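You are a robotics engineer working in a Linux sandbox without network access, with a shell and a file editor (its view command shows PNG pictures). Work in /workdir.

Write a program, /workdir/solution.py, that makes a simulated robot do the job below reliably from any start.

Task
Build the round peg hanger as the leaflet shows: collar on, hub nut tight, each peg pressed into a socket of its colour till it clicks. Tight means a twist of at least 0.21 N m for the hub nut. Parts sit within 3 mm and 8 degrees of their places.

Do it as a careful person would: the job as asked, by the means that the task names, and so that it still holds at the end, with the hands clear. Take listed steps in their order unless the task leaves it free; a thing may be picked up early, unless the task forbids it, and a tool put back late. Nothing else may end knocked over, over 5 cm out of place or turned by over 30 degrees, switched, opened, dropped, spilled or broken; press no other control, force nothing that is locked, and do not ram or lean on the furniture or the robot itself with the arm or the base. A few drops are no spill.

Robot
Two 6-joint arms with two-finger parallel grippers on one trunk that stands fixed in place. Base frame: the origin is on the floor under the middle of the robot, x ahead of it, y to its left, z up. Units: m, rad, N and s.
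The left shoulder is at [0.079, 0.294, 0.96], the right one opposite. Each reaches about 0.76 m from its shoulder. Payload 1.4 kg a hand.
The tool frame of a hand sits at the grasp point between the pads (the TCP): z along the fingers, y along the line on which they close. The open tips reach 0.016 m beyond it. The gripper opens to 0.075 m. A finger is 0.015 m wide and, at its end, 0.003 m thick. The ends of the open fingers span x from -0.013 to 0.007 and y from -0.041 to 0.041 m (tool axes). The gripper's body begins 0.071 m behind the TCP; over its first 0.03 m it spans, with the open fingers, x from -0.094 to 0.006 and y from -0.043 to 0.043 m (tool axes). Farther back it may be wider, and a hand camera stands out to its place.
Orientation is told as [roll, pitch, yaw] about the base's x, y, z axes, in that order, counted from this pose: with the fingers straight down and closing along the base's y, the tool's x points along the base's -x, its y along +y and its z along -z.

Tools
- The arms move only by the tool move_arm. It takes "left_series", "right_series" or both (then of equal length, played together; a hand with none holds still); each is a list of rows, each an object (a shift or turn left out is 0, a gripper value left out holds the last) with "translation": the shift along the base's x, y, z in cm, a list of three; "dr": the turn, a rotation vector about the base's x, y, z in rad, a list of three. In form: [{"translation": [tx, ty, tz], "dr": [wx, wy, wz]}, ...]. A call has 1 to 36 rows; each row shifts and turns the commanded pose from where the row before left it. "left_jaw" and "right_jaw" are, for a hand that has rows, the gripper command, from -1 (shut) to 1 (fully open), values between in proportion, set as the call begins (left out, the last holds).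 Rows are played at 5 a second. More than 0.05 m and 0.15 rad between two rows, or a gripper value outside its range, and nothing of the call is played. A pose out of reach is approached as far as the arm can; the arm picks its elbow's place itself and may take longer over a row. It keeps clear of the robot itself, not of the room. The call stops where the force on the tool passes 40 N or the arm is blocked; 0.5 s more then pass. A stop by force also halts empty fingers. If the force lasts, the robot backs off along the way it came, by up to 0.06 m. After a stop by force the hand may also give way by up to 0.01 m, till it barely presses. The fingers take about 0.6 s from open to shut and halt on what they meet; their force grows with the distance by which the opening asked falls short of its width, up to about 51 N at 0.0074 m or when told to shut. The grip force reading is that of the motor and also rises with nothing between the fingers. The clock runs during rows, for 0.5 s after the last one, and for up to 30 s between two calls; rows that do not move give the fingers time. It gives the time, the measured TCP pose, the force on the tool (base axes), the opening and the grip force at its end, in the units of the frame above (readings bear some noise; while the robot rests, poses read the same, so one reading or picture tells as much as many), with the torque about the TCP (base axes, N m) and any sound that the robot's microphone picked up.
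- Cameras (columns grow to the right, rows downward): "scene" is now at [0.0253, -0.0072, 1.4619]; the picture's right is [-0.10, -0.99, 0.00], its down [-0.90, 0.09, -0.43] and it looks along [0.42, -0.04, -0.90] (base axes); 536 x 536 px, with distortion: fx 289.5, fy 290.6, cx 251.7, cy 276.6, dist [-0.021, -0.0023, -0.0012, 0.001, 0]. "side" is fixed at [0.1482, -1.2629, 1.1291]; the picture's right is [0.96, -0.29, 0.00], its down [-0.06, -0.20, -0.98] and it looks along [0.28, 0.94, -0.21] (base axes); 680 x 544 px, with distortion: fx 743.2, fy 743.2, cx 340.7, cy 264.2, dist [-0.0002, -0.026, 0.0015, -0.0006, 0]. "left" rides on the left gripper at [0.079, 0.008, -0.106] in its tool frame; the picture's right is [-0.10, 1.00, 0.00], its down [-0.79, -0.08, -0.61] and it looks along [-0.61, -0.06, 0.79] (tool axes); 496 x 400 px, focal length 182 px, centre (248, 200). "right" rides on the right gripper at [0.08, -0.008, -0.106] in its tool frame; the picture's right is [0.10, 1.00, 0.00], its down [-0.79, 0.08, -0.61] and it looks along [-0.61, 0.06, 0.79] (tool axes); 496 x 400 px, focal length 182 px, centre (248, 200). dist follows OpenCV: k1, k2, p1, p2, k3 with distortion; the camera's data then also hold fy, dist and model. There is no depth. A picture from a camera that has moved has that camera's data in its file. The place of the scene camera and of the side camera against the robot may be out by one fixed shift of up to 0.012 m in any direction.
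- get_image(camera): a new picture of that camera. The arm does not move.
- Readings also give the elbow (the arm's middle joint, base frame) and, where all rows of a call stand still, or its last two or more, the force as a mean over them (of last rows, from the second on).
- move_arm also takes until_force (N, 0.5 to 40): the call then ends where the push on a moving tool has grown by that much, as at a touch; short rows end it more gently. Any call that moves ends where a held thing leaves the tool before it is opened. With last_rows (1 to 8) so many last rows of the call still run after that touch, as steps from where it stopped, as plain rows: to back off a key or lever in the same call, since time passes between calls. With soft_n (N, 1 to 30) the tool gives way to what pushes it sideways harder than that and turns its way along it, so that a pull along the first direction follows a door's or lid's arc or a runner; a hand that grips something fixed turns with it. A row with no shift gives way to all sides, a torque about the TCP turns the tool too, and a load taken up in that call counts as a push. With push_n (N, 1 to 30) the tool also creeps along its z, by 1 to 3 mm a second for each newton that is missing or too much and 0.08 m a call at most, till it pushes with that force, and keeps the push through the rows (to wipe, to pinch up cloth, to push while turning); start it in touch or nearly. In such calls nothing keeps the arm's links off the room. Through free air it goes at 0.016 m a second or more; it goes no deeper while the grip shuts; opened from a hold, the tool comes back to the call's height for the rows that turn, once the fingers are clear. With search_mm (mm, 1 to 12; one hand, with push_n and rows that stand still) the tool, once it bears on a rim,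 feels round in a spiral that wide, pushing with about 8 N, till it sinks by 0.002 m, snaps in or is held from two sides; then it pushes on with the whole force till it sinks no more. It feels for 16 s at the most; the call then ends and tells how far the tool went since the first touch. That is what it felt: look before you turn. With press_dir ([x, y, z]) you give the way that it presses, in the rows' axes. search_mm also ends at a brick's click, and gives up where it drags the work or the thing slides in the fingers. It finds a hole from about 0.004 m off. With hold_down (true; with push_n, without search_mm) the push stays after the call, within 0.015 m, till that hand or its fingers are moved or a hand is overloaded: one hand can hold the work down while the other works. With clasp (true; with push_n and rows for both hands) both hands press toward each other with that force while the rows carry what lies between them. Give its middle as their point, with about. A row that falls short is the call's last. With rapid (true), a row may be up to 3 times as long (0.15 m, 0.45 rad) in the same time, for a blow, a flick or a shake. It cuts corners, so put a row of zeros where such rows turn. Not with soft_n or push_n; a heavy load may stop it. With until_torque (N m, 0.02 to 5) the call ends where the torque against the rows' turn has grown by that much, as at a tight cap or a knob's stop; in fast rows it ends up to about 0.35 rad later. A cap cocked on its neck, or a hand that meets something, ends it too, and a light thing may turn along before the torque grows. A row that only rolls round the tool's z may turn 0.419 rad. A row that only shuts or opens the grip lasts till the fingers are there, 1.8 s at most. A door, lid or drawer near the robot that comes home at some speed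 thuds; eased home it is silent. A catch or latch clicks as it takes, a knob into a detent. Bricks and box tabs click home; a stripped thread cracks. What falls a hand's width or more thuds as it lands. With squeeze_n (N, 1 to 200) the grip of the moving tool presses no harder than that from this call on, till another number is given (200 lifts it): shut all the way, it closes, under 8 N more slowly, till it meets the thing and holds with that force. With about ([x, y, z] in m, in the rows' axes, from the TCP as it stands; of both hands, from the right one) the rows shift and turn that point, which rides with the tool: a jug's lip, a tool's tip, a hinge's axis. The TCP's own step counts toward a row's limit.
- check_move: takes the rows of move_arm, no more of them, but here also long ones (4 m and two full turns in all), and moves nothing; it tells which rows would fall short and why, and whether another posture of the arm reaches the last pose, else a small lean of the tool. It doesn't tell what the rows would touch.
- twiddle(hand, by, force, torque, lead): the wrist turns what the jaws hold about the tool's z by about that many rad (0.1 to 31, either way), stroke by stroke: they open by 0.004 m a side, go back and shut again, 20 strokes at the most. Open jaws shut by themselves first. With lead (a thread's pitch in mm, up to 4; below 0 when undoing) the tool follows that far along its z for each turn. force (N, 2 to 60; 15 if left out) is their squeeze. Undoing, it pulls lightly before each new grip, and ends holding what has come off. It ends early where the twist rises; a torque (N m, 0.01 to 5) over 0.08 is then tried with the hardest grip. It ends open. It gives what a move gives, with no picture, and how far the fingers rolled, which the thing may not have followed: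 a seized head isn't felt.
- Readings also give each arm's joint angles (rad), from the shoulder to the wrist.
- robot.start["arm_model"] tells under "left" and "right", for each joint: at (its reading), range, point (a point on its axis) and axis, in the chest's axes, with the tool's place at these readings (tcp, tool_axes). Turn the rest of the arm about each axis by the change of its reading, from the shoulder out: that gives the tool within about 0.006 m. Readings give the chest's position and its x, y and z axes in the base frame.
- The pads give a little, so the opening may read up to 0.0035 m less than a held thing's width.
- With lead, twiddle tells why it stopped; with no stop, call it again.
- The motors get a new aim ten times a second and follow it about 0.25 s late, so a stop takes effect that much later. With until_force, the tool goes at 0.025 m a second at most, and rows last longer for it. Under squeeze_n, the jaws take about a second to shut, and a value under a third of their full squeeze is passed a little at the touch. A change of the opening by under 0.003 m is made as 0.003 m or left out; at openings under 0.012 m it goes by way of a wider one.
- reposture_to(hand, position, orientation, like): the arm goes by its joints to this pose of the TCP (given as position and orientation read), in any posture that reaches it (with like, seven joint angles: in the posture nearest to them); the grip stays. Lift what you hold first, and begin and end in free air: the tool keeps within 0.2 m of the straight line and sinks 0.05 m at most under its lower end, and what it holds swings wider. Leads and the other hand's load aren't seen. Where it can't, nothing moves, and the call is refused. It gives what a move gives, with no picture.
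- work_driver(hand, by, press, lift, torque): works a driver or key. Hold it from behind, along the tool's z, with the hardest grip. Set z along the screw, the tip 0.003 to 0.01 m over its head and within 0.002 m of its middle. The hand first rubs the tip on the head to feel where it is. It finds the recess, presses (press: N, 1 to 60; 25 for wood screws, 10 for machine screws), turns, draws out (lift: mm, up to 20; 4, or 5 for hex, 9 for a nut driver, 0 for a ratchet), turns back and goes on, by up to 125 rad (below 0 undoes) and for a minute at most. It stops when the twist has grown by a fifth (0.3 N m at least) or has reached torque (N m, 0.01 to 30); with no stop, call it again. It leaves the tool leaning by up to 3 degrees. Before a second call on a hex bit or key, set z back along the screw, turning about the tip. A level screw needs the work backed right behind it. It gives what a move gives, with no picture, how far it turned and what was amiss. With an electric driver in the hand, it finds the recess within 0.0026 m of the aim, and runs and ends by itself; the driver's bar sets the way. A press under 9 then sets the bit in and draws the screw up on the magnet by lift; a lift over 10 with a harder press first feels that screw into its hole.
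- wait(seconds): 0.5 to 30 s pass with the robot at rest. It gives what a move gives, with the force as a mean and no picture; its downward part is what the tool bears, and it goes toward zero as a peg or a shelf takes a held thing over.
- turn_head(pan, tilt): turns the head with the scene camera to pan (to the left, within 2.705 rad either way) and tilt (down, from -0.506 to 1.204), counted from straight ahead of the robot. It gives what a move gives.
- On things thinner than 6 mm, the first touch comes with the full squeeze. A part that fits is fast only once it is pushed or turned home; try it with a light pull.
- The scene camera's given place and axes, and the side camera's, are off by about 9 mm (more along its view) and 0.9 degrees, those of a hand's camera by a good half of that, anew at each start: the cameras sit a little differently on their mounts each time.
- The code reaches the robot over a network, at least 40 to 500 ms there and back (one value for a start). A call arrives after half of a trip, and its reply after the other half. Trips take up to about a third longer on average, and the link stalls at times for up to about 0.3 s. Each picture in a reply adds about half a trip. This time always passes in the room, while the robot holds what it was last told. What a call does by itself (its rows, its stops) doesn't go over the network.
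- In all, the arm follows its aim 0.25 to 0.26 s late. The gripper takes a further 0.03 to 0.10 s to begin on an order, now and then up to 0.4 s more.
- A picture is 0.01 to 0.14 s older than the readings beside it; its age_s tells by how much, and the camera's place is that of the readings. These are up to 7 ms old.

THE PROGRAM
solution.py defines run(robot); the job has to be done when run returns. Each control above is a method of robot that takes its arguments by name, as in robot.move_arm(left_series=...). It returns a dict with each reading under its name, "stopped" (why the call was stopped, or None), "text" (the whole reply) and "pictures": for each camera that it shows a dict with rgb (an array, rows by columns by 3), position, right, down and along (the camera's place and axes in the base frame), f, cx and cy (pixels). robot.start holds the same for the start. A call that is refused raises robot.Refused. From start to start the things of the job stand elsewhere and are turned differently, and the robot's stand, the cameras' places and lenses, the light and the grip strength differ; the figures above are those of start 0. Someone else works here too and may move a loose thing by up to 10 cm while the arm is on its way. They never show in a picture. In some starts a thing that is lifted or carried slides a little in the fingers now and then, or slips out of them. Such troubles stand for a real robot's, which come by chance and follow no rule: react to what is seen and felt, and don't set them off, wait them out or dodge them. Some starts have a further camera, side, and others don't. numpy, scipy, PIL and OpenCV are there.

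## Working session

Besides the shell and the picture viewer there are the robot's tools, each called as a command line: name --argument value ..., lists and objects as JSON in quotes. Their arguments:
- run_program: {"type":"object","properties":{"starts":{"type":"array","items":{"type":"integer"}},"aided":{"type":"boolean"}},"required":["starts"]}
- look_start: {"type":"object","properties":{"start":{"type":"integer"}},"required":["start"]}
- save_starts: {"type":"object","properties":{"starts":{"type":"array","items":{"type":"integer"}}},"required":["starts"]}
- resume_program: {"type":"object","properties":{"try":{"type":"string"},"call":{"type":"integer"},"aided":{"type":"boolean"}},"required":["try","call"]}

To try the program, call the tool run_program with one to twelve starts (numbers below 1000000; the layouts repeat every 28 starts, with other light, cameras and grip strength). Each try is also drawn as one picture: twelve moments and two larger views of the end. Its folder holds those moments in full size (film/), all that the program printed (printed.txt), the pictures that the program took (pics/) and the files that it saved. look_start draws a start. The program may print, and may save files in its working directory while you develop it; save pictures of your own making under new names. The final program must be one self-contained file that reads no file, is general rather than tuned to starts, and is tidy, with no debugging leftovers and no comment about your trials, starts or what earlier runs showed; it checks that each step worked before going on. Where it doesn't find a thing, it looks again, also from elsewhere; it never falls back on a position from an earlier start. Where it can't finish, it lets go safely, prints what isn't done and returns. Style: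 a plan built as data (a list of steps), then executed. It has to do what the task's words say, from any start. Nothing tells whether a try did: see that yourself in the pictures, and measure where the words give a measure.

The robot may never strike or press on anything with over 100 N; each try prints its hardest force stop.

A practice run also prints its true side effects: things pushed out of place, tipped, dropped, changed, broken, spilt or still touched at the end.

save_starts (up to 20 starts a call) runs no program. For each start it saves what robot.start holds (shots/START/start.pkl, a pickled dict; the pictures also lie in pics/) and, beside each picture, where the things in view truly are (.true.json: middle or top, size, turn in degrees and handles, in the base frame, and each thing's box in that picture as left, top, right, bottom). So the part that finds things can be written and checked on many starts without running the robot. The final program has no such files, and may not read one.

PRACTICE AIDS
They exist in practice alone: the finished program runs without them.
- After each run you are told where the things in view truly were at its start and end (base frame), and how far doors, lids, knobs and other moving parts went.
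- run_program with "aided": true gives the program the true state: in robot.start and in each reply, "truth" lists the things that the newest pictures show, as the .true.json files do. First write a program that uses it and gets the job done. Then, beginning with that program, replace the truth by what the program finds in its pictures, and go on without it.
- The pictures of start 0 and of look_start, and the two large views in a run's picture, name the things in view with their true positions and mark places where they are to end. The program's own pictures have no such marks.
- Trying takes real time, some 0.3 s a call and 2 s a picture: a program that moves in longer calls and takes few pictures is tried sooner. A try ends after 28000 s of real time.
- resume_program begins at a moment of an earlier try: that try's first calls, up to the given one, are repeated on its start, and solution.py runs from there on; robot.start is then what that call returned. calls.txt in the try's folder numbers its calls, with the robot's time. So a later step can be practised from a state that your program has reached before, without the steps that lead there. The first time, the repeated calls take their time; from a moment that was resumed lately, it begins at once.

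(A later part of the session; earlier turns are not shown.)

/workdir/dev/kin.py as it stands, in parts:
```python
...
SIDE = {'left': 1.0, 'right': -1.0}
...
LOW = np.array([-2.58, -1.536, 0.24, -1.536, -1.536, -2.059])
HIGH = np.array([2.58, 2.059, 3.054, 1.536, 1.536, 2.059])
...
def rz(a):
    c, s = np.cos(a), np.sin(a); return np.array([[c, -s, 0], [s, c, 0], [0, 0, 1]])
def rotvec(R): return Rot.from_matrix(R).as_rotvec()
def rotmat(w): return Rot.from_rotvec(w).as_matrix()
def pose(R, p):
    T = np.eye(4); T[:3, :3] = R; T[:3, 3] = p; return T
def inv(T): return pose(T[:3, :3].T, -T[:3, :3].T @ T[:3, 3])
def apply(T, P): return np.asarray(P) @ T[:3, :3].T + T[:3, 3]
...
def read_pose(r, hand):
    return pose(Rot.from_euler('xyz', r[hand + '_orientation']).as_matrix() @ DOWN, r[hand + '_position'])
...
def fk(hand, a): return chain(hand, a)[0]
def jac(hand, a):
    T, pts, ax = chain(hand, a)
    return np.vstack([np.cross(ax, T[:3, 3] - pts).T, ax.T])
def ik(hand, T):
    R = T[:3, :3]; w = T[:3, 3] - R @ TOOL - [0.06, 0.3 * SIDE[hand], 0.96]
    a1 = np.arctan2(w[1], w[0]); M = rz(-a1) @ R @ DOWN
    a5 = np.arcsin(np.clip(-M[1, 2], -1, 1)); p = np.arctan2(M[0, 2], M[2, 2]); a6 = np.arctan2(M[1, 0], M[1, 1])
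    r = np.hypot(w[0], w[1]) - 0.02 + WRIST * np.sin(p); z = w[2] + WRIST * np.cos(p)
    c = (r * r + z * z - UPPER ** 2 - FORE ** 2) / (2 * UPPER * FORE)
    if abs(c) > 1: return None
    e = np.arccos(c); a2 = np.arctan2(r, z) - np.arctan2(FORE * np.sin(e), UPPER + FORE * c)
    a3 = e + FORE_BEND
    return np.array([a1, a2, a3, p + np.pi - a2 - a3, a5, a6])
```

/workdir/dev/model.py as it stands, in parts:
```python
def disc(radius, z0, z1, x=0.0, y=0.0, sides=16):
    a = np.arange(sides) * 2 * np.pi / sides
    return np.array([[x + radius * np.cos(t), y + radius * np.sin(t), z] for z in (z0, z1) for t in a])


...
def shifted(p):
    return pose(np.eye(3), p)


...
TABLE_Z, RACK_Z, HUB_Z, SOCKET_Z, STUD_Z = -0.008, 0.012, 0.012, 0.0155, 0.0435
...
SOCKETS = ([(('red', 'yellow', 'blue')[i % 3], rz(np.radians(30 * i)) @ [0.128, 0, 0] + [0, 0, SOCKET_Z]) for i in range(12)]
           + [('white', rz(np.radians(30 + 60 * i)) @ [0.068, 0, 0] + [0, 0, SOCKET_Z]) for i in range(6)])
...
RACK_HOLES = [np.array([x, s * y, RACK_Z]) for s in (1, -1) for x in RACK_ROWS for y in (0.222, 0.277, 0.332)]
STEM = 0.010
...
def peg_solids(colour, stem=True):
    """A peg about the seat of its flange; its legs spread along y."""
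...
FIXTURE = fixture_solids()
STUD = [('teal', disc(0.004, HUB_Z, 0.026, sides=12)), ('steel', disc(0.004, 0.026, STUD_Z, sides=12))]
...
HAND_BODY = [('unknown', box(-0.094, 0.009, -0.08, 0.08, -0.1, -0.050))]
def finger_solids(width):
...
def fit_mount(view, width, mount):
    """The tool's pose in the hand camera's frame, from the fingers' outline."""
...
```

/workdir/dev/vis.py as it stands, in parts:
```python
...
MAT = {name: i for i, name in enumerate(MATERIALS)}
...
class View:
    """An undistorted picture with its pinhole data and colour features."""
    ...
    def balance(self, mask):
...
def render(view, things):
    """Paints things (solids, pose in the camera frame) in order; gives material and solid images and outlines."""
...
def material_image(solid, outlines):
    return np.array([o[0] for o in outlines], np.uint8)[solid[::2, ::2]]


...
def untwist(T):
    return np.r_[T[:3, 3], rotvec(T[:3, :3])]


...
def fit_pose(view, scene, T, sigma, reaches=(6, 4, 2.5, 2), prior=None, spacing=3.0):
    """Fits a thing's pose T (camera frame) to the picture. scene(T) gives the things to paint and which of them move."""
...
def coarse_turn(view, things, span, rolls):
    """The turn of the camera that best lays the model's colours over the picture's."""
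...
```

```bash
cd /workdir
python3 - <<'E'
import re
s=open('dev/kin.py').read()
s=s.replace("    if abs(c) > 1: return None\n    e = np.arccos(c);","    c = np.clip(c, -1, 1)\n    e = np.arccos(c);")
open('dev/kin.py','w').write(s)
E
cat > dev/arm.py <<'E'
STIFFNESS = np.array([80.0, 80, 80, 10, 10, 10])
LAG = np.array([4.0, 11, 10, 5, 7, 7]) / 1000
BEND = np.array([0.0, -15, 30, -23, 0, 0]) / 1000
FULL_OPENING = 0.075


class Arm:
    """One arm: its command, its readings and what the camera has told about their error."""

    def __init__(self, robot, hand):
        self.robot, self.hand = robot, hand
        self.take(robot.start)
        self.aim = self.q.copy()
        self.bend = BEND.copy()
        self.sounds = []

    def take(self, reply):
        self.reply = reply
        self.q = ik(self.hand, read_pose(reply, self.hand))
        self.width = reply[self.hand + '_width']

    def tool(self):
        return fk(self.hand, self.q + self.bend)

    def motors(self, T):
        return ik(self.hand, T) - self.bend

    def play(self, aims, opening=None, **options):
        """Plays joint commands as rows; False if the call was cut short."""
        if opening is not None:
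            options[self.hand + '_jaw'] = float(np.clip(2 * opening / FULL_OPENING - 1, -1, 1))
        steps, last = [], self.aim
        for aim in aims:
            aim = np.clip(aim, LOW + 0.02, HIGH - 0.02)
            A, B = fk(self.hand, last), fk(self.hand, aim)
            n = int(max(np.linalg.norm(B[:3, 3] - A[:3, 3]) / 0.046, np.linalg.norm(rotvec(B[:3, :3] @ A[:3, :3].T)) / 0.14)) + 1
            steps += [last + (aim - last) * (i + 1) / n for i in range(n)]
            last = aim
        for i in range(0, len(steps), 36):
            poses = [fk(self.hand, a) for a in [self.aim] + steps[i:i + 36]]
            rows = [{'translation': list(100 * (B[:3, 3] - A[:3, 3])), 'dr': list(rotvec(B[:3, :3] @ A[:3, :3].T))}
                    for A, B in zip(poses, poses[1:])]
            self.take(self.robot.move_arm(**{self.hand + '_series': rows}, **options))
            self.aim = steps[i:i + 36][-1]
            extra = {k: v for k, v in self.reply.items() if k not in self.robot.start and 'mean force' not in k and 'allow a turn' not in k}
            if extra or self.reply['stopped']:
                print('   reply', self.reply['stopped'], extra)
            if self.reply['stopped']:
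                self.aim = self.q.copy()
                return False
        return True

    def line(self, A, B, step=0.04):
        """Motor angles along a straight move that starts and ends gently."""
        shift, turn = B[:3, 3] - A[:3, 3], rotvec(B[:3, :3] @ A[:3, :3].T)
        n = int(1.4 * max(np.linalg.norm(shift) / step, np.linalg.norm(turn) / 0.13)) + 1
        t = np.arange(1, n + 1) / n
        t = t - np.sin(2 * np.pi * t) / (2 * np.pi) * 0.4
        return [self.motors(pose(rotmat(turn * s) @ A[:3, :3], A[:3, 3] + shift * s)) for s in t]

    def led(self, path):
        """Commands for a path of motor angles, each joint led by what its friction holds back."""
        aims, last, lead = [], self.q, self.aim - self.q
        lead = np.clip(lead, -2 * LAG, 2 * LAG)
        for q in path:
            way = np.sign(q - last) * (np.abs(q - last) > 0.001)
            lead = np.where(way != 0, way * np.maximum(way * lead, LAG), lead)
            aims.append(q + lead)
            last = q
        return aims

    def travel(self, poses, step=0.04, **options):
        path = []
        for A, B in zip([self.tool()] + poses, poses):
            path += self.line(A, B, step)
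        return self.play(self.led(path), **options)

    def settle(self, T, point=np.zeros(3), across=0.0006, up=0.002, tries=5):
        """Brings a point of the tool to where the pose T puts it; the wrist makes up for what the big joints miss."""
        goal = apply(T, point)
        for _ in range(tries):
            miss = goal - apply(self.tool(), point)
            q = self.motors(T)
            rough = np.abs(q - self.q) > [0.008, 0.010, 0.010, 9, 9, 0.015]
            if abs(miss[2]) > up:
                rough[1] = True
            print('     settle', (miss * 1000).round(1), ((q - self.q) * 1000).round(0), ((self.aim - self.q) * 1000).round(0))
            if np.hypot(*miss[:2]) < across and not rough.any():
                return True
            q = np.where(rough, q, self.q)
            free = [1, 3, 4] if rough[1] else [3, 4]
            for _ in range(2):
                here = fk(self.hand, q + self.bend)
                J = jac(self.hand, q + self.bend)
                J = J[:3] + np.cross(J[3:].T, here[:3, :3] @ point).T
                q[free] += np.linalg.solve(J[:len(free), free], (goal - apply(here, point))[:len(free)])
            if not self.play(self.led([q])):
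                return False
        return False

    def give(self, force, point, q=None):
        """The joints' deflection that makes a point of the tool exert this force."""
        q = self.q if q is None else q
        J = jac(self.hand, q + self.bend)
        lever = fk(self.hand, q + self.bend)[:3, :3] @ point
        return J.T @ np.r_[force, np.cross(lever, force)] / STIFFNESS

    def wrench(self, point=np.zeros(3)):
        """Force and torque that the tool exerts at a point, friction included."""
        w = np.linalg.solve(jac(self.hand, self.q + self.bend).T, STIFFNESS * (self.aim - self.q))
        return np.r_[w[:3], w[3:] - np.cross(self.tool()[:3, :3] @ point, w[:3])]
E
cat > dev/e5.py <<'E'
import pickle
np.set_printoptions(precision=1,suppress=True,linewidth=200)
LOG=[]
COL=[dict(r='red',b='blue',w='white',y='yellow')[c] for c in 'rrrbrbwwwyyybbywww']
PS={c:peg_solids(c,False) for c in set(COL)}; PF={c:peg_solids(c) for c in set(COL)}
class World: pass
def look(w,arm,held=None,coarse=False,tag=''):
    pic=arm.robot.get_image(camera=arm.hand)['pictures'][arm.hand]; v=View(pic)
    arm.q=ik(arm.hand,v.told@arm.nominal); H=arm.mount
    def scene(T,G=None):
        c=inv(T)[:3,3]; ups=[(STUD,np.zeros(3))]+[(PS[c_],p) for c_,p in w.pegs.values()]
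        th=[(FIXTURE,T)]+[(S,T@shifted(o)) for S,o in sorted(ups,key=lambda q:-np.linalg.norm(q[1][:2]-c[:2]))]
        n=len(th)
        if held: th+=[(PF[held[0]],H@held[1] if G is None else G)]
        th+=[(finger_solids(arm.width),H),(HAND_BODY,H)]
        return th,(range(n) if G is None else [n])
    T=H@inv(arm.tool())@w.W
    if coarse: T=pose(coarse_turn(v,scene(T)[0],0.12,[-0.05,0,0.05]),[0,0,0])@T
    else: v.balance(material_image(*render(v,scene(T)[0]))==MAT['mat'])
    T2,sup,info,n=fit_pose(v,scene,T,[1]*6,(8,6,4,2.5,2,2))
    E=w.W@inv(T2)@H; before=arm.tool()
    arm.bend=ik(arm.hand,E)-arm.q
    print(' look',tag,round(sup,2),'moved',(E[:3,3]-before[:3,3])*1000,'bend',arm.bend*1000)
    G=None
    if held:
        G,s,_,n=fit_pose(v,lambda G:scene(T2,G),H@held[1],[0.003]*3+[0.06]*3,(6,4,2.5,2,2),spacing=2.0)
        G=inv(H)@G; print('   held',round(s,2),n,untwist(inv(held[1])@G)*1000)
    LOG.append((tag,arm.hand,pic,T2,H,held,G,arm.width,dict(w.pegs)))
    return G
PAD=np.array([-0.003,0,0])
def run(robot):
    w=World(); tr=robot.start['truth']
    P=np.array([t['centre'] for t in tr if t['name']=='hanger peg']); cx=P[:,0].min()+0.075; cy=(P[:,1].min()+P[:,1].max())/2
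    w.W=shifted([cx,cy,0.748]); print(cx,cy); w.pegs={i:(COL[i],RACK_HOLES[i]) for i in range(18)}
    arms={h:Arm(robot,h) for h in SIDE}
    for h,a in arms.items():
        v=View(robot.start['pictures'][h]); a.nominal=inv(v.told)@read_pose(robot.start,h)
        a.mount,s=fit_mount(v,a.width,a.nominal); print('mount',h,s)
    arms['left'].travel([tool([0.25,0.36,0.95])])
    a=arms['right']
    try:
      for n,(i,k,height,off) in enumerate(((9,10,0.045,0),(12,11,0.05,0.0015),(10,7,0.038,0.003))):
        colour,hole=w.pegs[i]; tilt=np.radians(20)
        G=tool([0,0,0],0,tilt); G[:3,3]=apply(w.W,hole)+[0,0,height]-G[:3,:3]@PAD
        up=shifted([0,0,0.05])
        a.travel([shifted([0,0,0.09])@G,up@G],opening=0.036); look(w,a,coarse=True,tag='hover')
        a.travel([G],step=0.02); a.settle(G,PAD,0.001); look(w,a,tag='at')
        a.settle(G,PAD,0.001)
        a.play([a.aim]*3,opening=0); print('width',a.width,a.reply['right_grip_force'])
        del w.pegs[i]; held=[colour,inv(a.tool())@w.W@shifted(hole)]
        g=look(w,a,held,tag='gripped'); held[1]=inv(a.tool())@w.W@shifted(hole)
        T=a.tool()
        for z in (0.008,0.02):
            a.travel([shifted([0,0,z])@T],step=0.01); print('lift',z,(a.tool()[:3,3]-T[:3,3])*1000,a.wrench()[:3])
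        S=w.W@shifted(SOCKETS[k][1]+[0,off,0])
        place=lambda z: shifted([0,0,z])@S@inv(held[1])
        a.travel([shifted([0,0,0.10])@T,place(0.10),place(0.025)])
        held[1]=look(w,a,held,coarse=True,tag='over')
        tip=apply(held[1],[0,0,-STEM])
        a.travel([place(0.015)],step=0.01); a.settle(place(0.015),tip)
        held[1]=look(w,a,held,tag='close'); tip=apply(held[1],[0,0,-STEM]); a.settle(place(0.015),tip)
        for z in (0.010,0.006,0.002,-0.002):
            a.play(a.led([a.motors(place(z))]) if z>0.008 else [a.aim+a.motors(place(z))-a.motors(place(z+0.004))])
            print('down',z,(apply(a.tool(),tip)-S[:3,3])*1000,a.wrench(tip)[:3])
        look(w,a,held,tag='down')
        for F in (5,10,15,20,25):
            a.play([a.q+a.give(np.array([0,0,-F]),tip)]); print('press',F,(apply(a.tool(),tip)-S[:3,3])*1000,a.reply['right_wrist_force'])
        look(w,a,held,tag='pressed')
        a.play([a.q+a.give(np.array([0,0,-10]),tip),a.q]); a.play([a.aim]*3,opening=0.036)
        w.pegs[i]=(colour,SOCKETS[k][1])
        a.travel([shifted([0,0,0.06])@a.tool()]); look(w,a,tag='after')
    finally:
        pickle.dump(LOG,open('log.pkl','wb'))
E
cat dev/kin.py dev/vis.py dev/model.py dev/arm.py dev/e5.py > solution.py; python3 -c "
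import pickle
s=pickle.load(open('shots/3/start.pkl','rb')); print(s.keys())"
```

```text
dict_keys(['stopped', 'text', 't', 'left_position', 'left_orientation', 'left_wrist_force', 'left_ft_torque', 'left_width', 'left_grip_force', 'left_joint angles', 'left_elbow', 'right_position', 'right_orientation', 'right_wrist_force', 'right_ft_torque', 'right_width', 'right_grip_force', 'right_joint angles', 'right_elbow', 'chest position', 'chest axes', 'head pan, tilt', 'pictures', 'arm_model'])
```

run_program --starts '[3]' --aided true

```text
start 3: the program ran to its end; ended at 112 s after 117 calls; force stops 0; side effects: none; picture: runs/008_start3/film.png
truly, at the start (base frame, m): hub collar middle [0.537, 0.184, 0.756], turned -132.0 degrees; hub nut middle [0.422, -0.387, 0.752], turned -33.0 degrees; hanger peg middle [0.315, 0.222, 0.785], turned -90.0 degrees; hanger peg middle [0.315, -0.277, 0.785], turned -90.0 degrees; hanger peg middle [0.395, 0.332, 0.785], turned -90.0 degrees; hanger peg middle [0.315, 0.277, 0.785], turned -90.0 degrees; hanger peg middle [0.315, -0.332, 0.785], turned -90.0 degrees; hanger peg middle [0.395, 0.222, 0.785], turned -90.0 degrees; hanger peg middle [0.315, 0.332, 0.785], turned -90.0 degrees; hanger peg middle [0.315, -0.222, 0.785], turned -90.0 degrees; hanger peg middle [0.395, -0.277, 0.785], turned -90.0 degrees; hanger peg middle [0.395, 0.277, 0.785], turned -90.0 degrees; hanger peg middle [0.395, -0.332, 0.785], turned -90.0 degrees; hanger peg middle [0.395, -0.222, 0.785], turned -90.0 degrees; large hanger peg middle [0.475, 0.222, 0.792], turned -90.0 degrees; large hanger peg middle [0.475, 0.277, 0.792], turned -90.0 degrees
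truly, at the end (base frame, m): hub collar middle [0.537, 0.184, 0.756], turned -132.0 degrees; hub nut middle [0.422, -0.387, 0.752], turned -33.0 degrees; hanger peg middle [0.315, 0.222, 0.785], turned -90.0 degrees; hanger peg middle [0.305, -0.008, 0.756], turned 29.0 degrees; hanger peg middle [0.395, 0.332, 0.785], turned -90.0 degrees; hanger peg middle [0.315, 0.277, 0.785], turned -90.0 degrees; hanger peg middle [0.315, -0.332, 0.785], turned -90.0 degrees; hanger peg middle [0.395, 0.222, 0.785], turned -90.0 degrees; hanger peg middle [0.315, 0.332, 0.785], turned -90.0 degrees; hanger peg middle [0.454, -0.111, 0.789], turned -91.0 degrees; hanger peg middle [0.395, -0.277, 0.785], turned -90.0 degrees; hanger peg middle [0.395, 0.277, 0.785], turned -90.0 degrees; hanger peg middle [0.395, -0.332, 0.785], turned -90.0 degrees; hanger peg middle [0.501, -0.064, 0.789], turned -89.0 degrees; large hanger peg middle [0.475, 0.222, 0.792], turned -90.0 degrees; large hanger peg middle [0.475, 0.277, 0.792], turned -90.0 degrees
.3 -2.5] [-2. 14. -4. -1.  7. 10.] [  1. -10. -14.  10.  -8.  -4.]
     settle [-1.8 -1.  -0. ] [-3.  0. -3. 12.  3. 11.] [ -0.   8. -13.   2.   5.  -3.]
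     settle [-1.4 -0.1  0.8] [-1. -5. -0. 10.  5. 12.] [  2.   3. -10.  10.  -9.  -3.]
     settle [-1.4 -0.1  0.7] [-1. -5.  0.  9.  5. 12.] [  2.   4. -10.  15.  -9.  -3.]
width 0.0149 58.8
 look gripped 0.76 moved [0.1 0.1 0.1] bend [  1.9  15.8 -14.9  19.2  -3.    8.2]
   held 0.68 66 [ 0.1  0.1 -0.4 11.3 20.2 12.2]
lift 0.008 [-0.1 -0.   7.6] [-1.1 -0.1  5.6]
lift 0.02 [ 0.7 -0.1 20.2] [-0.7  0.6  5.7]
 look over 0.78 moved [ 0.9 -3.5 -0.1] bend [ -5.4  18.1 -18.1  30.6  -5.4  14.9]
   held 0.89 62 [ 0.7  0.3  0.  -1.  12.6  2.2]
     settle [1.2 3.1 1.8] [ 4. -3. -4. -2. -1. -4.] [  8.  12.   6.  -9.  -8. -11.]
     settle [2.5 0.5 3.4] [  0.  -3. -12.  13.  -8.   1.] [ 4. 11. -2. -5.  5. -6.]
     settle [1.8 2.4 0.9] [ 1. -1. -1. -8. -1.  2.] [  5. -12. -11.  -3.  -8.  -5.]
     settle [-0.6  0.2 -1. ] [ 3.  4. -2.  0. -1.  1.] [  7.  -7. -12.  -7.  -7.  -6.]
     settle [-0.4 -1.1 -1.1] [ 1.  6. -3.  5. -3.  3.] [  5.  -6. -13.  -2.   8.  -4.]
 look close 0.79 moved [ 0.7 -1.4 -0.7] bend [-11.2  19.6 -17.   29.7  -2.7  17.6]
   held 0.82 57 [ 0.4  0.2 -0.4 19.5  0.8 19.7]
     settle [-1.1  0.4 -0.1] [ 14.  16. -24.  32. -20. -25.] [  2.  -6. -11.   4.  -4.  -2.]
     settle [ 0.  -0.2 -0.2] [-2.  5. -8.  9.  3.  1.] [  2.  16. -19.  14.  -4.  -6.]
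down 0.01 [ 0.5  0.1 -0.3] [ 4.6  5.3 -1.2]
down 0.006 [ 0.8  0.4 -0.8] [ 4.3  4.5 -4.1]
down 0.002 [ 1.   0.4 -1.1] [ 4.4  4.6 -7.3]
down -0.002 [ 0.9  0.4 -1.3] [  5.    5.2 -10.6]
 look down 0.78 moved [-0.9  1.4  1.1] bend [ -5.5  16.9 -18.6  32.6  -4.9  15.9]
   held 0.75 51 [ 1.1 -0.  -0.5  3.1 -0.2 17.2]
press 5 [-0.6  2.   0.1] [0.5, 2.0, 7.5]
press 10 [-1.8  1.9 -0.6] [-0.2, 0.6, 10.4]
press 15 [-2.2  1.7 -1. ] [0.7, 3.4, 15.1]
   reply None {'right hand out of reach, approached as far as the arm can': "row 1 (row 1: the arm would meet the robot's body; short by 0.003 m and 0.017 rad)"}
press 20 [-3.4  2.1 -1.2] [1.7, 0.8, 18.7]
   reply None {'right hand out of reach, approached as far as the arm can': "row 1 (row 1: the arm would meet the robot's body; short by 0.014 m and 0.052 rad)"}
press 25 [-3.3  1.9 -1.2] [0.7, -0.3, 18.9]
 look pressed 0.79 moved [ 3.3 -0.4  1.1] bend [-10.6  15.4 -20.7  28.8 -11.3  18.3]
   held 0.77 48 [ 0.9 -0.1 -0.6 -1.6  3.1 18.8]
 look after 0.75 moved [-3.6 -0.3 -2.7] bend [ -6.4  16.9 -12.6  27.9  -4.8  15.2]
```

```bash
cd /workdir && grep -v settle runs/008_start3/printed.txt | head -90
```

```text
0.39 0.0
mount left 0.896551724137931
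mount right 0.9333333333333333
 look hover 0.71 moved [ 3.4 -1.9  2.1] bend [ -9.   18.2 -16.3  21.1   1.6  17.2]
 look at 0.8 moved [-0.   0.5  0.4] bend [ -3.4  17.4 -17.6  23.5  -5.3  12.2]
width 0.0139 59.0
 look gripped 0.8 moved [-0.2  0.2 -0.3] bend [ -3.9  17.9 -16.7  22.1  -3.1  11.6]
   held 0.59 64 [ 0.1  0.2  0.2 17.5 17.5 33.2]
lift 0.008 [0.7 0.2 7.7] [-0.9  2.   5.3]
lift 0.02 [ 0.4  0.3 20. ] [0.3 2.5 5.4]
 look over 0.87 moved [-0.2 -1.2  1.7] bend [ -6.1  16.3 -22.   33.3  -2.3  14.3]
   held 0.9 60 [ 0.5  0.9  0.5 -1.2 10.7 14.7]
 look close 0.88 moved [ 0.1 -0.5 -0.7] bend [ -7.5  18.2 -22.3  33.3  -1.5  14.9]
   held 0.88 56 [  0.7   0.1  -1.1   8.  -14.8   2.2]
down 0.01 [-0.8 -0.7  0.4] [ 3.2  2.4 -2.7]
down 0.006 [-0.3 -0.4 -2. ] [ 3.6  2.8 -3.3]
down 0.002 [ 0.6 -0.  -3. ] [ 3.4  2.7 -4.8]
down -0.002 [ 1.   0.3 -3.8] [ 3.1  2.3 -6.3]
 look down 0.87 moved [0.3 0.2 1.2] bend [ -7.3  15.6 -23.1  34.8  -2.1  13.6]
   held 0.83 52 [ 0.5 -0.1 -0.3 -0.8 -1.5 22.9]
press 5 [ 1.   0.3 -3. ] [0.4, 0.1, 5.9]
press 10 [ 0.6  0.3 -5.1] [0.4, -0.4, 9.0]
press 15 [-0.5 -0.2 -7.5] [-2.3, 0.0, 13.3]
   reply None {'heard': 'snap'}
press 20 [ -2.3  -0.3 -13. ] [-0.3, 0.8, 17.1]
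press 25 [ -5.3  -2.2 -15.7] [0.1, 0.6, 21.7]
 look pressed 0.86 moved [6.  2.4 5.3] bend [ -6.2  10.2 -34.1  28.7  -8.2  13.4]
   held 0.79 47 [ 0.9  0.  -0.4 -2.9 -6.1 27.1]
 look after 0.28 moved [ 3.7  2.  -6.8] bend [ -10.3   85.1 -133.9  110.2    7.9   35.1]
 look hover 0.83 moved [-14.7  -1.2  -5.3] bend [ -0.3  15.2 -16.2  24.3  -3.   11.4]
 look at 0.82 moved [ 0.8 -1.   0.6] bend [ -4.2  15.4 -19.8  27.7  -1.9  11.1]
width 0.0125 58.8
 look gripped 0.82 moved [-0.1  0.1 -0.2] bend [ -4.   15.5 -19.   26.8  -1.5  10.8]
   held 0.58 59 [ 0.6  0.4 -0.2 -3.8  5.1 28.3]
lift 0.008 [ 0.2 -0.2  6.7] [0.9 1.5 4.9]
lift 0.02 [ 0.1  0.7 20.3] [0.9 1.4 4.5]
 look over 0.9 moved [-0.1 -1.6  0.5] bend [ -5.5  15.9 -22.1  33.5  -4.6  13.4]
   held 0.83 59 [  0.9   0.3   0.3   0.  -26.4 -25.1]
 look close 0.88 moved [-1.5  2.1 -0.4] bend [ -0.   17.2 -22.9  35.   -5.8  12. ]
   held 0.73 51 [-0.1  0.8 -0.4 16.7 10.7  1.5]
down 0.01 [-0.4  1.2  0.9] [-14.3  -7.6  -1.4]
down 0.006 [-0.1  1.1 -0.9] [-5.1 -2.2 -0.5]
down 0.002 [ 0.1  1.1 -2.1] [-6.3 -3.  -1.7]
down -0.002 [ 0.1  1.1 -2.5] [-8.7 -4.4 -3.4]
 look down 0.89 moved [ 1.5 -2.3  0.4] bend [ -5.9  17.6 -25.5  37.2  -4.3  13.7]
   held 0.78 50 [ 0.5  0.  -0.3 -2.9  7.5 23.8]
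press 5 [ 1.  -1.5 -2.5] [8.2, 4.4, 5.9]
press 10 [-0.  -1.8 -3.6] [4.4, 3.2, 9.2]
press 15 [-0.8 -2.3 -8.2] [2.2, 2.3, 11.7]
   reply None {'heard': 'snap'}
press 20 [ -2.3  -1.8 -13.5] [4.0, 1.7, 18.8]
press 25 [ -5.3  -3.5 -16.6] [0.2, 0.7, 23.4]
 look pressed 0.88 moved [5.1 1.7 7.2] bend [ -5.7   7.8 -34.3  33.1 -10.9  13.2]
   held 0.78 46 [ 1.2  0.1 -0.2 -0.3 -5.9 20.3]
 look after 0.9 moved [-4.6 -1.2 -8.3] bend [ -5.   13.4 -14.1  28.   -6.2  13.3]
 look hover 0.71 moved [ 3.1  2.3 -0.8] bend [ -2.7  23.9 -19.1  17.2   3.   15.7]
 look at 0.74 moved [-1.1  0.3  0.7] bend [  2.   17.  -15.7  20.3  -3.8   8.4]
width 0.0149 58.8
 look gripped 0.76 moved [0.1 0.1 0.1] bend [  1.9  15.8 -14.9  19.2  -3.    8.2]
   held 0.68 66 [ 0.1  0.1 -0.4 11.3 20.2 12.2]
lift 0.008 [-0.1 -0.   7.6] [-1.1 -0.1  5.6]
lift 0.02 [ 0.7 -0.1 20.2] [-0.7  0.6  5.7]
 look over 0.78 moved [ 0.9 -3.5 -0.1] bend [ -5.4  18.1 -18.1  30.6  -5.4  14.9]
   held 0.89 62 [ 0.7  0.3  0.  -1.  12.6  2.2]
 look close 0.79 moved [ 0.7 -1.4 -0.7] bend [-11.2  19.6 -17.   29.7  -2.7  17.6]
   held 0.82 57 [ 0.4  0.2 -0.4 19.5  0.8 19.7]
down 0.01 [ 0.5  0.1 -0.3] [ 4.6  5.3 -1.2]
down 0.006 [ 0.8  0.4 -0.8] [ 4.3  4.5 -4.1]
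down 0.002 [ 1.   0.4 -1.1] [ 4.4  4.6 -7.3]
down -0.002 [ 0.9  0.4 -1.3] [  5.    5.2 -10.6]
 look down 0.78 moved [-0.9  1.4  1.1] bend [ -5.5  16.9 -18.6  32.6  -4.9  15.9]
   held 0.75 51 [ 1.1 -0.  -0.5  3.1 -0.2 17.2]
press 5 [-0.6  2.   0.1] [0.5, 2.0, 7.5]
press 10 [-1.8  1.9 -0.6] [-0.2, 0.6, 10.4]
press 15 [-2.2  1.7 -1. ] [0.7, 3.4, 15.1]
   reply None {'right hand out of reach, approached as far as the arm can': "row 1 (row 1: the arm would meet the robot's body; short by 0.003 m and 0.017 rad)"}
press 20 [-3.4  2.1 -1.2] [1.7, 0.8, 18.7]
   reply None {'right hand out of reach, approached as far as the arm can': "row 1 (row 1: the arm would meet the robot's body; short by 0.014 m and 0.052 rad)"}
press 25 [-3.3  1.9 -1.2] [0.7, -0.3, 18.9]
 look pressed 0.79 moved [ 3.3 -0.4  1.1] bend [-10.6  15.4 -20.7  28.8 -11.3  18.3]
   held 0.77 48 [ 0.9 -0.1 -0.6 -1.6  3.1 18.8]
 look after 0.75 moved [-3.6 -0.3 -2.7] bend [ -6.4  16.9 -12.6  27.9  -4.8  15.2]
```

View /workdir/runs/008_start3/film.png

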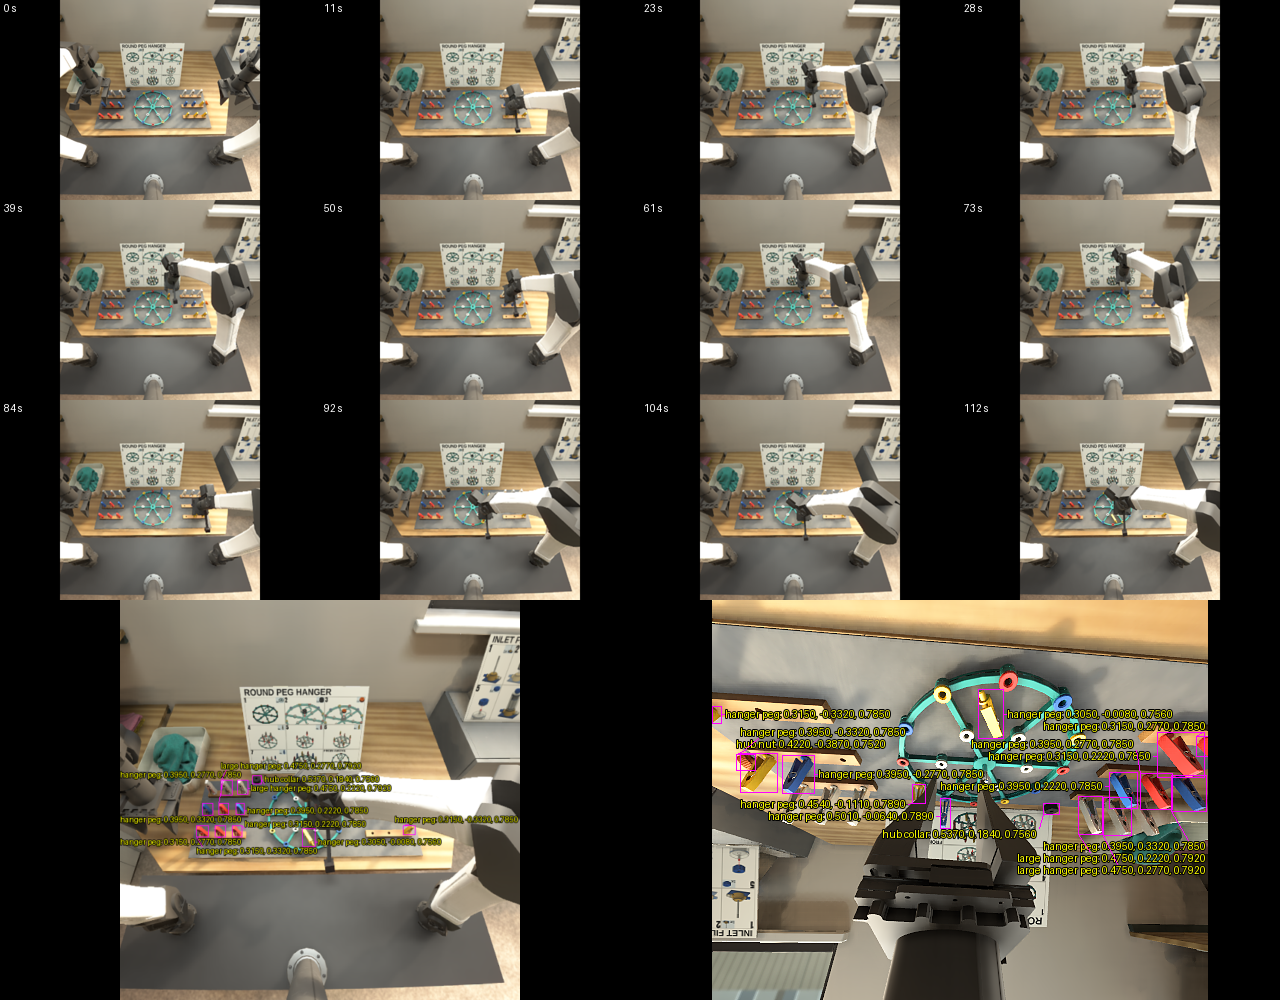

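```bash
cd /workdir
python3 - <<'E'
import json,glob
C=json.load(open('dev/centres.json'))
for i in range(28):
    d={}
    for f in glob.glob(f'shots/{i}/pics/*.true.json'):
        for t in json.load(open(f))['things']:
            if t['name'] in('hub collar','hub nut'): d[t['name']]=t
    cx,cy=C[str(i)][0]-.005,C[str(i)][1]
    print(i,'%.2f %.2f'%(cx,cy),*['| %s %s rel %.3f %.3f z %.3f tilt %s'%(k[4:],d[k]['centre'][:2],d[k]['centre'][0]-cx,d[k]['centre'][1]-cy,d[k]['centre'][2],d[k]['tilt']) for k in sorted(d)])
E
ls runs/008_start3/pics/*.png | head -40
```

```text
0 0.54 -0.10 | collar [0.459, 0.07] rel -0.081 0.170 z 0.756 tilt 0 | nut [0.595, -0.477] rel 0.055 -0.377 z 0.756 tilt 0
1 0.39 -0.10 | collar [0.313, 0.073] rel -0.077 0.173 z 0.756 tilt 0 | nut [0.483, -0.267] rel 0.093 -0.167 z 0.756 tilt 0
2 0.49 0.00 | collar [0.37, 0.222] rel -0.120 0.222 z 0.756 tilt 0 | nut [0.467, -0.164] rel -0.023 -0.164 z 0.756 tilt 0
3 0.39 0.00 | collar [0.537, 0.184] rel 0.147 0.184 z 0.756 tilt 0 | nut [0.422, -0.387] rel 0.032 -0.387 z 0.752 tilt 48
4 0.54 0.00 | collar [0.428, 0.168] rel -0.112 0.168 z 0.756 tilt 0 | nut [0.42, -0.286] rel -0.120 -0.286 z 0.756 tilt 0
5 0.39 -0.15 | collar [0.271, 0.072] rel -0.119 0.222 z 0.756 tilt 0 | nut [0.4, -0.576] rel 0.010 -0.426 z 0.748 tilt 0
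6 0.49 0.00 | collar [0.378, 0.168] rel -0.112 0.168 z 0.756 tilt 0 | nut [0.365, -0.213] rel -0.125 -0.213 z 0.756 tilt 0
7 0.39 0.00 | collar [0.278, 0.168] rel -0.112 0.168 z 0.756 tilt 0 | nut [0.526, -0.396] rel 0.136 -0.396 z 0.754 tilt 90
8 0.39 -0.05 | collar [0.278, 0.118] rel -0.112 0.168 z 0.756 tilt 0 | nut [0.252, -0.416] rel -0.138 -0.366 z 0.756 tilt 0
9 0.49 0.00 | collar [0.574, 0.171] rel 0.084 0.171 z 0.756 tilt 0 | nut [0.32, -0.296] rel -0.170 -0.296 z 0.754 tilt 90
10 0.39 0.00 | collar [0.272, 0.216] rel -0.118 0.216 z 0.756 tilt 0 | nut [0.253, -0.367] rel -0.137 -0.367 z 0.756 tilt 0
11 0.49 0.00 | collar [0.503, 0.168] rel 0.013 0.168 z 0.756 tilt 0 | nut [0.361, -0.205] rel -0.129 -0.205 z 0.756 tilt 0
12 0.44 -0.10 | collar [0.317, 0.098] rel -0.123 0.198 z 0.756 tilt 0 | nut [0.372, -0.279] rel -0.068 -0.179 z 0.756 tilt 0
13 0.44 -0.15 | collar [0.311, 0.048] rel -0.129 0.198 z 0.756 tilt 0 | nut [0.304, -0.506] rel -0.136 -0.356 z 0.756 tilt 0
14 0.34 -0.05 | collar [0.215, 0.125] rel -0.125 0.175 z 0.756 tilt 0 | nut [0.288, -0.439] rel -0.052 -0.389 z 0.752 tilt 48
15 0.49 -0.10 | collar [0.378, 0.079] rel -0.112 0.179 z 0.756 tilt 0 | nut [0.354, -0.407] rel -0.136 -0.307 z 0.756 tilt 0
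16 0.39 -0.10 | collar [0.353, 0.082] rel -0.037 0.182 z 0.756 tilt 0 | nut [0.321, -0.27] rel -0.069 -0.170 z 0.756 tilt 0
17 0.49 -0.10 | collar [0.632, 0.092] rel 0.142 0.192 z 0.756 tilt 0 | nut [0.344, -0.391] rel -0.146 -0.291 z 0.756 tilt 0
18 0.39 -0.10 | collar [0.402, 0.071] rel 0.012 0.171 z 0.756 tilt 0 | nut [0.346, -0.278] rel -0.044 -0.178 z 0.756 tilt 0
19 0.44 0.00 | collar [0.386, 0.177] rel -0.054 0.177 z 0.756 tilt 0 | nut [0.377, -0.172] rel -0.063 -0.172 z 0.756 tilt 0
20 0.49 0.05 | collar [0.378, 0.218] rel -0.112 0.168 z 0.756 tilt 0 | nut [0.49, -0.341] rel 0.000 -0.391 z 0.751 tilt 28
21 0.34 -0.15 | collar [0.228, 0.018] rel -0.112 0.168 z 0.756 tilt 0 | nut [0.181, -0.353] rel -0.159 -0.203 z 0.752 tilt 48
22 0.39 -0.05 | collar [0.278, 0.118] rel -0.112 0.168 z 0.756 tilt 0 | nut [0.256, -0.278] rel -0.134 -0.228 z 0.756 tilt 0
23 0.54 -0.10 | collar [0.544, 0.079] rel 0.004 0.179 z 0.756 tilt 0 | nut [0.462, -0.472] rel -0.078 -0.372 z 0.756 tilt 0
24 0.49 0.00 | collar [0.637, 0.206] rel 0.147 0.206 z 0.756 tilt 0 | nut [0.364, -0.376] rel -0.126 -0.376 z 0.756 tilt 0
25 0.39 -0.15 | collar [0.278, 0.018] rel -0.112 0.168 z 0.756 tilt 0 | nut [0.229, -0.327] rel -0.161 -0.177 z 0.751 tilt 28
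26 0.49 -0.05 | collar [0.378, 0.118] rel -0.112 0.168 z 0.756 tilt 0 | nut [0.563, -0.223] rel 0.073 -0.173 z 0.756 tilt 0
27 0.39 -0.10 | collar [0.278, 0.068] rel -0.112 0.168 z 0.756 tilt 0 | nut [0.265, -0.417] rel -0.125 -0.317 z 0.756 tilt 0
runs/008_start3/pics/000_left.png
runs/008_start3/pics/000_right.png
runs/008_start3/pics/000_scene.png
runs/008_start3/pics/000_side.png
runs/008_start3/pics/003_right.png
runs/008_start3/pics/009_right.png
runs/008_start3/pics/013_right.png
runs/008_start3/pics/018_right.png
runs/008_start3/pics/026_right.png
runs/008_start3/pics/036_right.png
runs/008_start3/pics/043_right.png
runs/008_start3/pics/048_right.png
runs/008_start3/pics/050_right.png
runs/008_start3/pics/057_right.png
runs/008_start3/pics/059_right.png
runs/008_start3/pics/064_right.png
runs/008_start3/pics/071_right.png
runs/008_start3/pics/078_right.png
runs/008_start3/pics/085_right.png
runs/008_start3/pics/090_right.png
runs/008_start3/pics/092_right.png
runs/008_start3/pics/097_right.png
runs/008_start3/pics/105_right.png
runs/008_start3/pics/110_right.png
runs/008_start3/pics/118_right.png
runs/008_start3/pics/124_right.png
runs/008_start3/pics/131_right.png
runs/008_start3/pics/136_right.png
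```

```bash
cd /workdir && sed -i 's/^BEND = .*/BEND = np.zeros(6)/; s/^            print(.     settle/            if VERBOSE: print('"'"'     settle/' dev/arm.py && sed -i '1i VERBOSE = False' dev/arm.py && cat >> dev/model.py <<'E'


RING_HEIGHT = 0.016
COLLAR = [('black', disc(0.015, 0, RING_HEIGHT, sides=24))]
NUT = [('orange', disc(0.009, 0, 0.005)), ('orange', disc(0.014, 0.005, RING_HEIGHT, sides=24))]
E
python3 - <<'E'
s=open('/workdir/dev/e5.py').read()
head=s[:s.index('def run(robot)')]
head=head.replace("ups=[(STUD,np.zeros(3))]+","ups=[(STUD,np.zeros(3))]+w.extra+").replace("PF={c:peg_solids(c) for c in set(COL)}","PF={c:peg_solids(c) for c in set(COL)}; PF['nut']=NUT; PF['collar']=COLLAR")
head+='''
def setup(robot):
    w=World(); tr=robot.start['truth']; w.extra=[]
    P=np.array([t['centre'] for t in tr if t['name']=='hanger peg']); cx=P[:,0].min()+0.075; cy=(P[:,1].min()+P[:,1].max())/2
    w.W=shifted([cx,cy,0.748]); print(cx,cy); w.pegs={i:(COL[i],RACK_HOLES[i]) for i in range(18)}
    arms={h:Arm(robot,h) for h in SIDE}
    for h,a in arms.items():
        v=View(robot.start['pictures'][h]); a.nominal=inv(v.told)@read_pose(robot.start,h)
        a.mount,s=fit_mount(v,a.width,a.nominal); print('mount',h,s)
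    w.true={t['name']:np.array(t['centre']) for t in tr}
    return w,arms
def grip_at(p,yaw,tilt,point):
    G=tool([0,0,0],yaw,tilt); G[:3,3]=p-G[:3,:3]@point; return G
TIP=np.array([0.002,0,0.009])
def ring(w,a,name,tilt,seat):
    p=w.true['hub '+name]-[0,0,0.008]; base=np.array([0.06,0.3*SIDE[a.hand]])
    G=grip_at(p+[0,0,0.011],0,tilt,TIP); w.extra.append((PF[name],p-w.W[:3,3]))
    a.travel([shifted([0,0,0.12])@G,shifted([0,0,0.04])@G],opening=0.05); look(w,a,coarse=True,tag='hover')
    a.travel([shifted([0,0,0.003])@G],step=0.02); look(w,a,tag='at'); a.settle(G,TIP,0.001,0.0012)
    a.play([a.aim]*3,opening=0); print('width',a.width); w.extra.pop()
    held=[name,inv(a.tool())@shifted(p)]; T=a.tool()
    d=w.W[:2,3]-base; yaw=np.arctan2(d[1],d[0])
    place=lambda z,y=0: pose(rz(yaw+y),w.W[:3,3]+[0,0,z])@inv(held[1])
    a.travel([shifted([0,0,0.10])@T,place(0.10),place(STUD_Z+0.012)])
    held[1]=look(w,a,held,coarse=True,tag='over'); tip=held[1][:3,3]
    a.travel([place(STUD_Z+0.004)],step=0.01); a.settle(place(STUD_Z+0.004),tip)
    held[1]=look(w,a,held,tag='close'); tip=held[1][:3,3]; a.settle(place(STUD_Z+0.004),tip)
    last=STUD_Z+0.004
    for z in np.arange(STUD_Z-0.002,seat-0.006,-0.005):
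        a.play(a.led([a.motors(place(z))]) if last>STUD_Z else [a.aim+a.motors(place(z))-a.motors(place(last))]); last=z
        print('down %.4f'%z,(apply(a.tool(),tip)-w.W[:3,3])*1000,a.wrench(tip)[:3])
        if a.wrench(tip)[2]<-6: break
    look(w,a,held,tag='down')
    return held,yaw
'''
open('/workdir/dev/ex.py','w').write(head)
E
cat > dev/e6.py <<'E'
def run(robot):
    w,arms=setup(robot)
    try:
        a=arms['right']; out=[]
        for y in (-0.45,-0.3,-0.15,0,0.1):
          for tilt,z in ((0,.76),(20,.76),(20,.80),(45,.80),(20,.9)):
            A=fk('right',a.aim); B=tool([0.42,y,z],0,np.radians(tilt))
            rows=[{'translation':list(100*(B[:3,3]-A[:3,3])),'dr':list(rotvec(B[:3,:3]@A[:3,:3].T))}]+[{'translation':[-1,0,0]}]*34
            r=robot.check_move(right_series=rows); out.append((y,tilt,z,r['text']))
        open('check.txt','w').write('\n'.join(map(str,out)))
        a=arms['left']; held,_=ring(w,a,'collar',np.radians(15),HUB_Z)
        a.play([a.aim]*3,opening=0.045); a.travel([shifted([0,0,0.10])@a.tool()]); w.extra.append((COLLAR,np.array([0,0,HUB_Z]))); look(w,a,tag='after')
        a.travel([tool([0.25,0.36,0.95])])
        a=arms['right']; held,yaw=ring(w,a,'nut',np.radians(15),HUB_Z+0.016)
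        tip=held[1][:3,3]; c=w.W[:3,3]; first=True
        for n in range(14):
            z=apply(a.tool(),tip)[2]
            at=lambda y,dz=0: pose(rz(yaw+y),[c[0],c[1],z+dz])@inv(held[1])
            ys=np.linspace(0 if first else 1.2,-1.2,10 if first else 19)[1:]
            path=[a.motors(at(y)) for y in ys]
            a.play([q+a.give(np.array([0,0,-4]),tip,q) for q in a.led(path)])
            print('stroke',n,(apply(a.tool(),tip)-c)*1000,a.wrench(tip)[:3],'tz %.2f'%a.wrench(tip)[5],a.reply['right_ft_torque'],a.width)
            z=apply(a.tool(),tip)[2]
            if n%2==0: look(w,a,held,tag='stroke')
            if abs(a.wrench(tip)[5])>0.3: break
            a.play([a.q]*2,opening=0.04); first=False
            a.play(a.led([a.motors(at(y)) for y in np.linspace(-1.2,1.2,19)[1:]])); 
            if n%2==0:
                w.extra.append((NUT,np.array([0,0,z-0.748]))); look(w,a,tag='back'); w.extra.pop()
            a.settle(at(1.2),tip,0.001,0.001,3)
            a.play([a.aim]*3,opening=0)
    finally:
        pickle.dump(LOG,open('log.pkl','wb'))
E
cat dev/kin.py dev/vis.py dev/model.py dev/arm.py dev/ex.py dev/e6.py > solution.py
```

```text
(no output)
```

run_program --starts '[1]' --aided true

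```text
start 1: the program ran to its end; ended at 61 s after 81 calls; force stops 0; side effects: hanger nut is still touched; picture: runs/009_start1/film.png
truly, at the start (base frame, m): hub collar middle [0.313, 0.073, 0.756], turned 147.0 degrees; hub nut middle [0.483, -0.267, 0.756], turned -72.0 degrees; hanger peg middle [0.315, 0.122, 0.785], turned -90.0 degrees; hanger peg middle [0.315, -0.377, 0.785], turned -90.0 degrees; hanger peg middle [0.395, 0.232, 0.785], turned -90.0 degrees; hanger peg middle [0.315, 0.177, 0.785], turned -90.0 degrees; hanger peg middle [0.315, -0.432, 0.785], turned -90.0 degrees; hanger peg middle [0.395, 0.122, 0.785], turned -90.0 degrees; hanger peg middle [0.315, 0.232, 0.785], turned -90.0 degrees; hanger peg middle [0.315, -0.322, 0.785], turned -90.0 degrees; hanger peg middle [0.395, -0.377, 0.785], turned -90.0 degrees; hanger peg middle [0.395, 0.177, 0.785], turned -90.0 degrees; hanger peg middle [0.395, -0.432, 0.785], turned -90.0 degrees; hanger peg middle [0.395, -0.322, 0.785], turned -90.0 degrees; large hanger peg middle [0.475, 0.122, 0.792], turned -90.0 degrees; large hanger peg middle [0.475, 0.177, 0.792], turned -90.0 degrees
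truly, at the end (base frame, m): hub collar middle [0.39, -0.099, 0.768], turned 94.0 degrees; hub nut middle [0.391, -0.099, 0.791], turned -111.0 degrees; hanger peg middle [0.314, 0.123, 0.785], turned -94.0 degrees; hanger peg middle [0.315, -0.377, 0.785], turned -90.0 degrees; hanger peg middle [0.395, 0.232, 0.785], turned -90.0 degrees; hanger peg middle [0.315, 0.177, 0.785], turned -90.0 degrees; hanger peg middle [0.315, -0.432, 0.785], turned -90.0 degrees; hanger peg middle [0.395, 0.122, 0.785], turned -90.0 degrees; hanger peg middle [0.315, 0.232, 0.785], turned -90.0 degrees; hanger peg middle [0.315, -0.322, 0.785], turned -90.0 degrees; hanger peg middle [0.395, -0.377, 0.785], turned -90.0 degrees; hanger peg middle [0.395, 0.177, 0.785], turned -90.0 degrees; hanger peg middle [0.395, -0.432, 0.785], turned -90.0 degrees; hanger peg middle [0.395, -0.322, 0.785], turned -90.0 degrees; large hanger peg middle [0.475, 0.122, 0.792], turned -90.0 degrees; large hanger peg middle [0.475, 0.177, 0.792], turned -90.0 degrees
0.39 -0.09999999999999999
mount left 0.7307692307692307
mount right 0.9299363057324841
 look hover 0.76 moved [ 2.3 14.5 -4.6] bend [ 31.1  41.4 -41.7  63.5  -4.  -81.3]
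 look at 0.75 moved [0.5 1.6 0.8] bend [ 35.5  38.  -40.5  66.2  -4.7 -87.5]
width 0.0293
 look over 0.85 moved [-2.1 -2.6 -1.1] bend [ 31.1  59.8 -78.7  92.6  -9.3 -80.7]
   held 0.16 55 [ 0.4  2.1 -0.  -9.  -0.3  0.7]
 look close 0.87 moved [-1.6 -0.6 -1.1] bend [ 28.   58.3 -71.7  88.   -9.4 -81.6]
   held 0.7 46 [  0.3   5.8  -0.9 -23.4   4.5  -1.6]
down 0.0415 [-0.  -1.3 40.9] [-7.5  8.4 -4.1]
down 0.0365 [-0.7 -1.  36.8] [-10.6  12.7  -5.1]
down 0.0315 [-0.5 -1.1 31.7] [-17.   20.9  -6.3]
 look down 0.86 moved [1.1 1.  0.8] bend [ 31.8  54.8 -68.3  86.6 -12.5 -82.6]
   held 0.64 50 [ 0.3 -0.1 -0.4 -3.4 -2.1  2.5]
 look after 0.87 moved [-6.9 -0.7 -0.4] bend [ 22.7 -44.1 130.4 -11.1 -15.4 -66.1]
 look hover 0.88 moved [-0.8 -1.2  1.1] bend [-16.8 -18.2  28.1 -25.5  22.2 -52.2]
 look at 0.81 moved [ 0.   0.3 -0.7] bend [-15.9 -18.2  31.3 -30.9  21.  -55.2]
width 0.0264
 look over 0.89 moved [-1.3  0.2  0.8] bend [-11.5 -18.7  28.1 -21.7  15.5 -58. ]
   held 0.89 36 [ 0.4 -0.3 -0.3  4.2 21.4  4.4]
 look close 0.88 moved [-1.2  1.4 -0.1] bend [ -6.5 -19.4  29.5 -22.4  15.3 -56.9]
   held 0.86 35 [-0.   0.1 -0.1 -0.7  7.   3.1]
down 0.0415 [ 0.8  0.5 44.3] [ 4.5  2.1 -3.4]
down 0.0365 [ 0.5 -0.4 37.5] [ 3.   1.5 -2.7]
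down 0.0315 [ 0.4 -0.  35. ] [ 3.4  1.5 -4.2]
down 0.0265 [ 0.2  0.3 34.9] [ 3.5  1.5 -7.3]
 look down 0.87 moved [-0.3 -0.3  0.5] bend [ -7.2 -21.9  31.5 -22.2  16.  -58. ]
   held 0.97 33 [ 0.2  0.1 -0.4 -2.8 18.6  1.9]
stroke 0 [-1.3 -0.7 35.2] [ 6.5  5.5 -6.6] tz -0.33 [0.51, -0.51, 0.1] 0.0263
 look stroke 0.82 moved [ 1.9  0.4 -0.1] bend [-10.6 -25.9  38.8 -38.9  19.9 -56.5]
   held 0.58 36 [ 0.2  0.2  0.1 -4.8  6.1  0.4]
```

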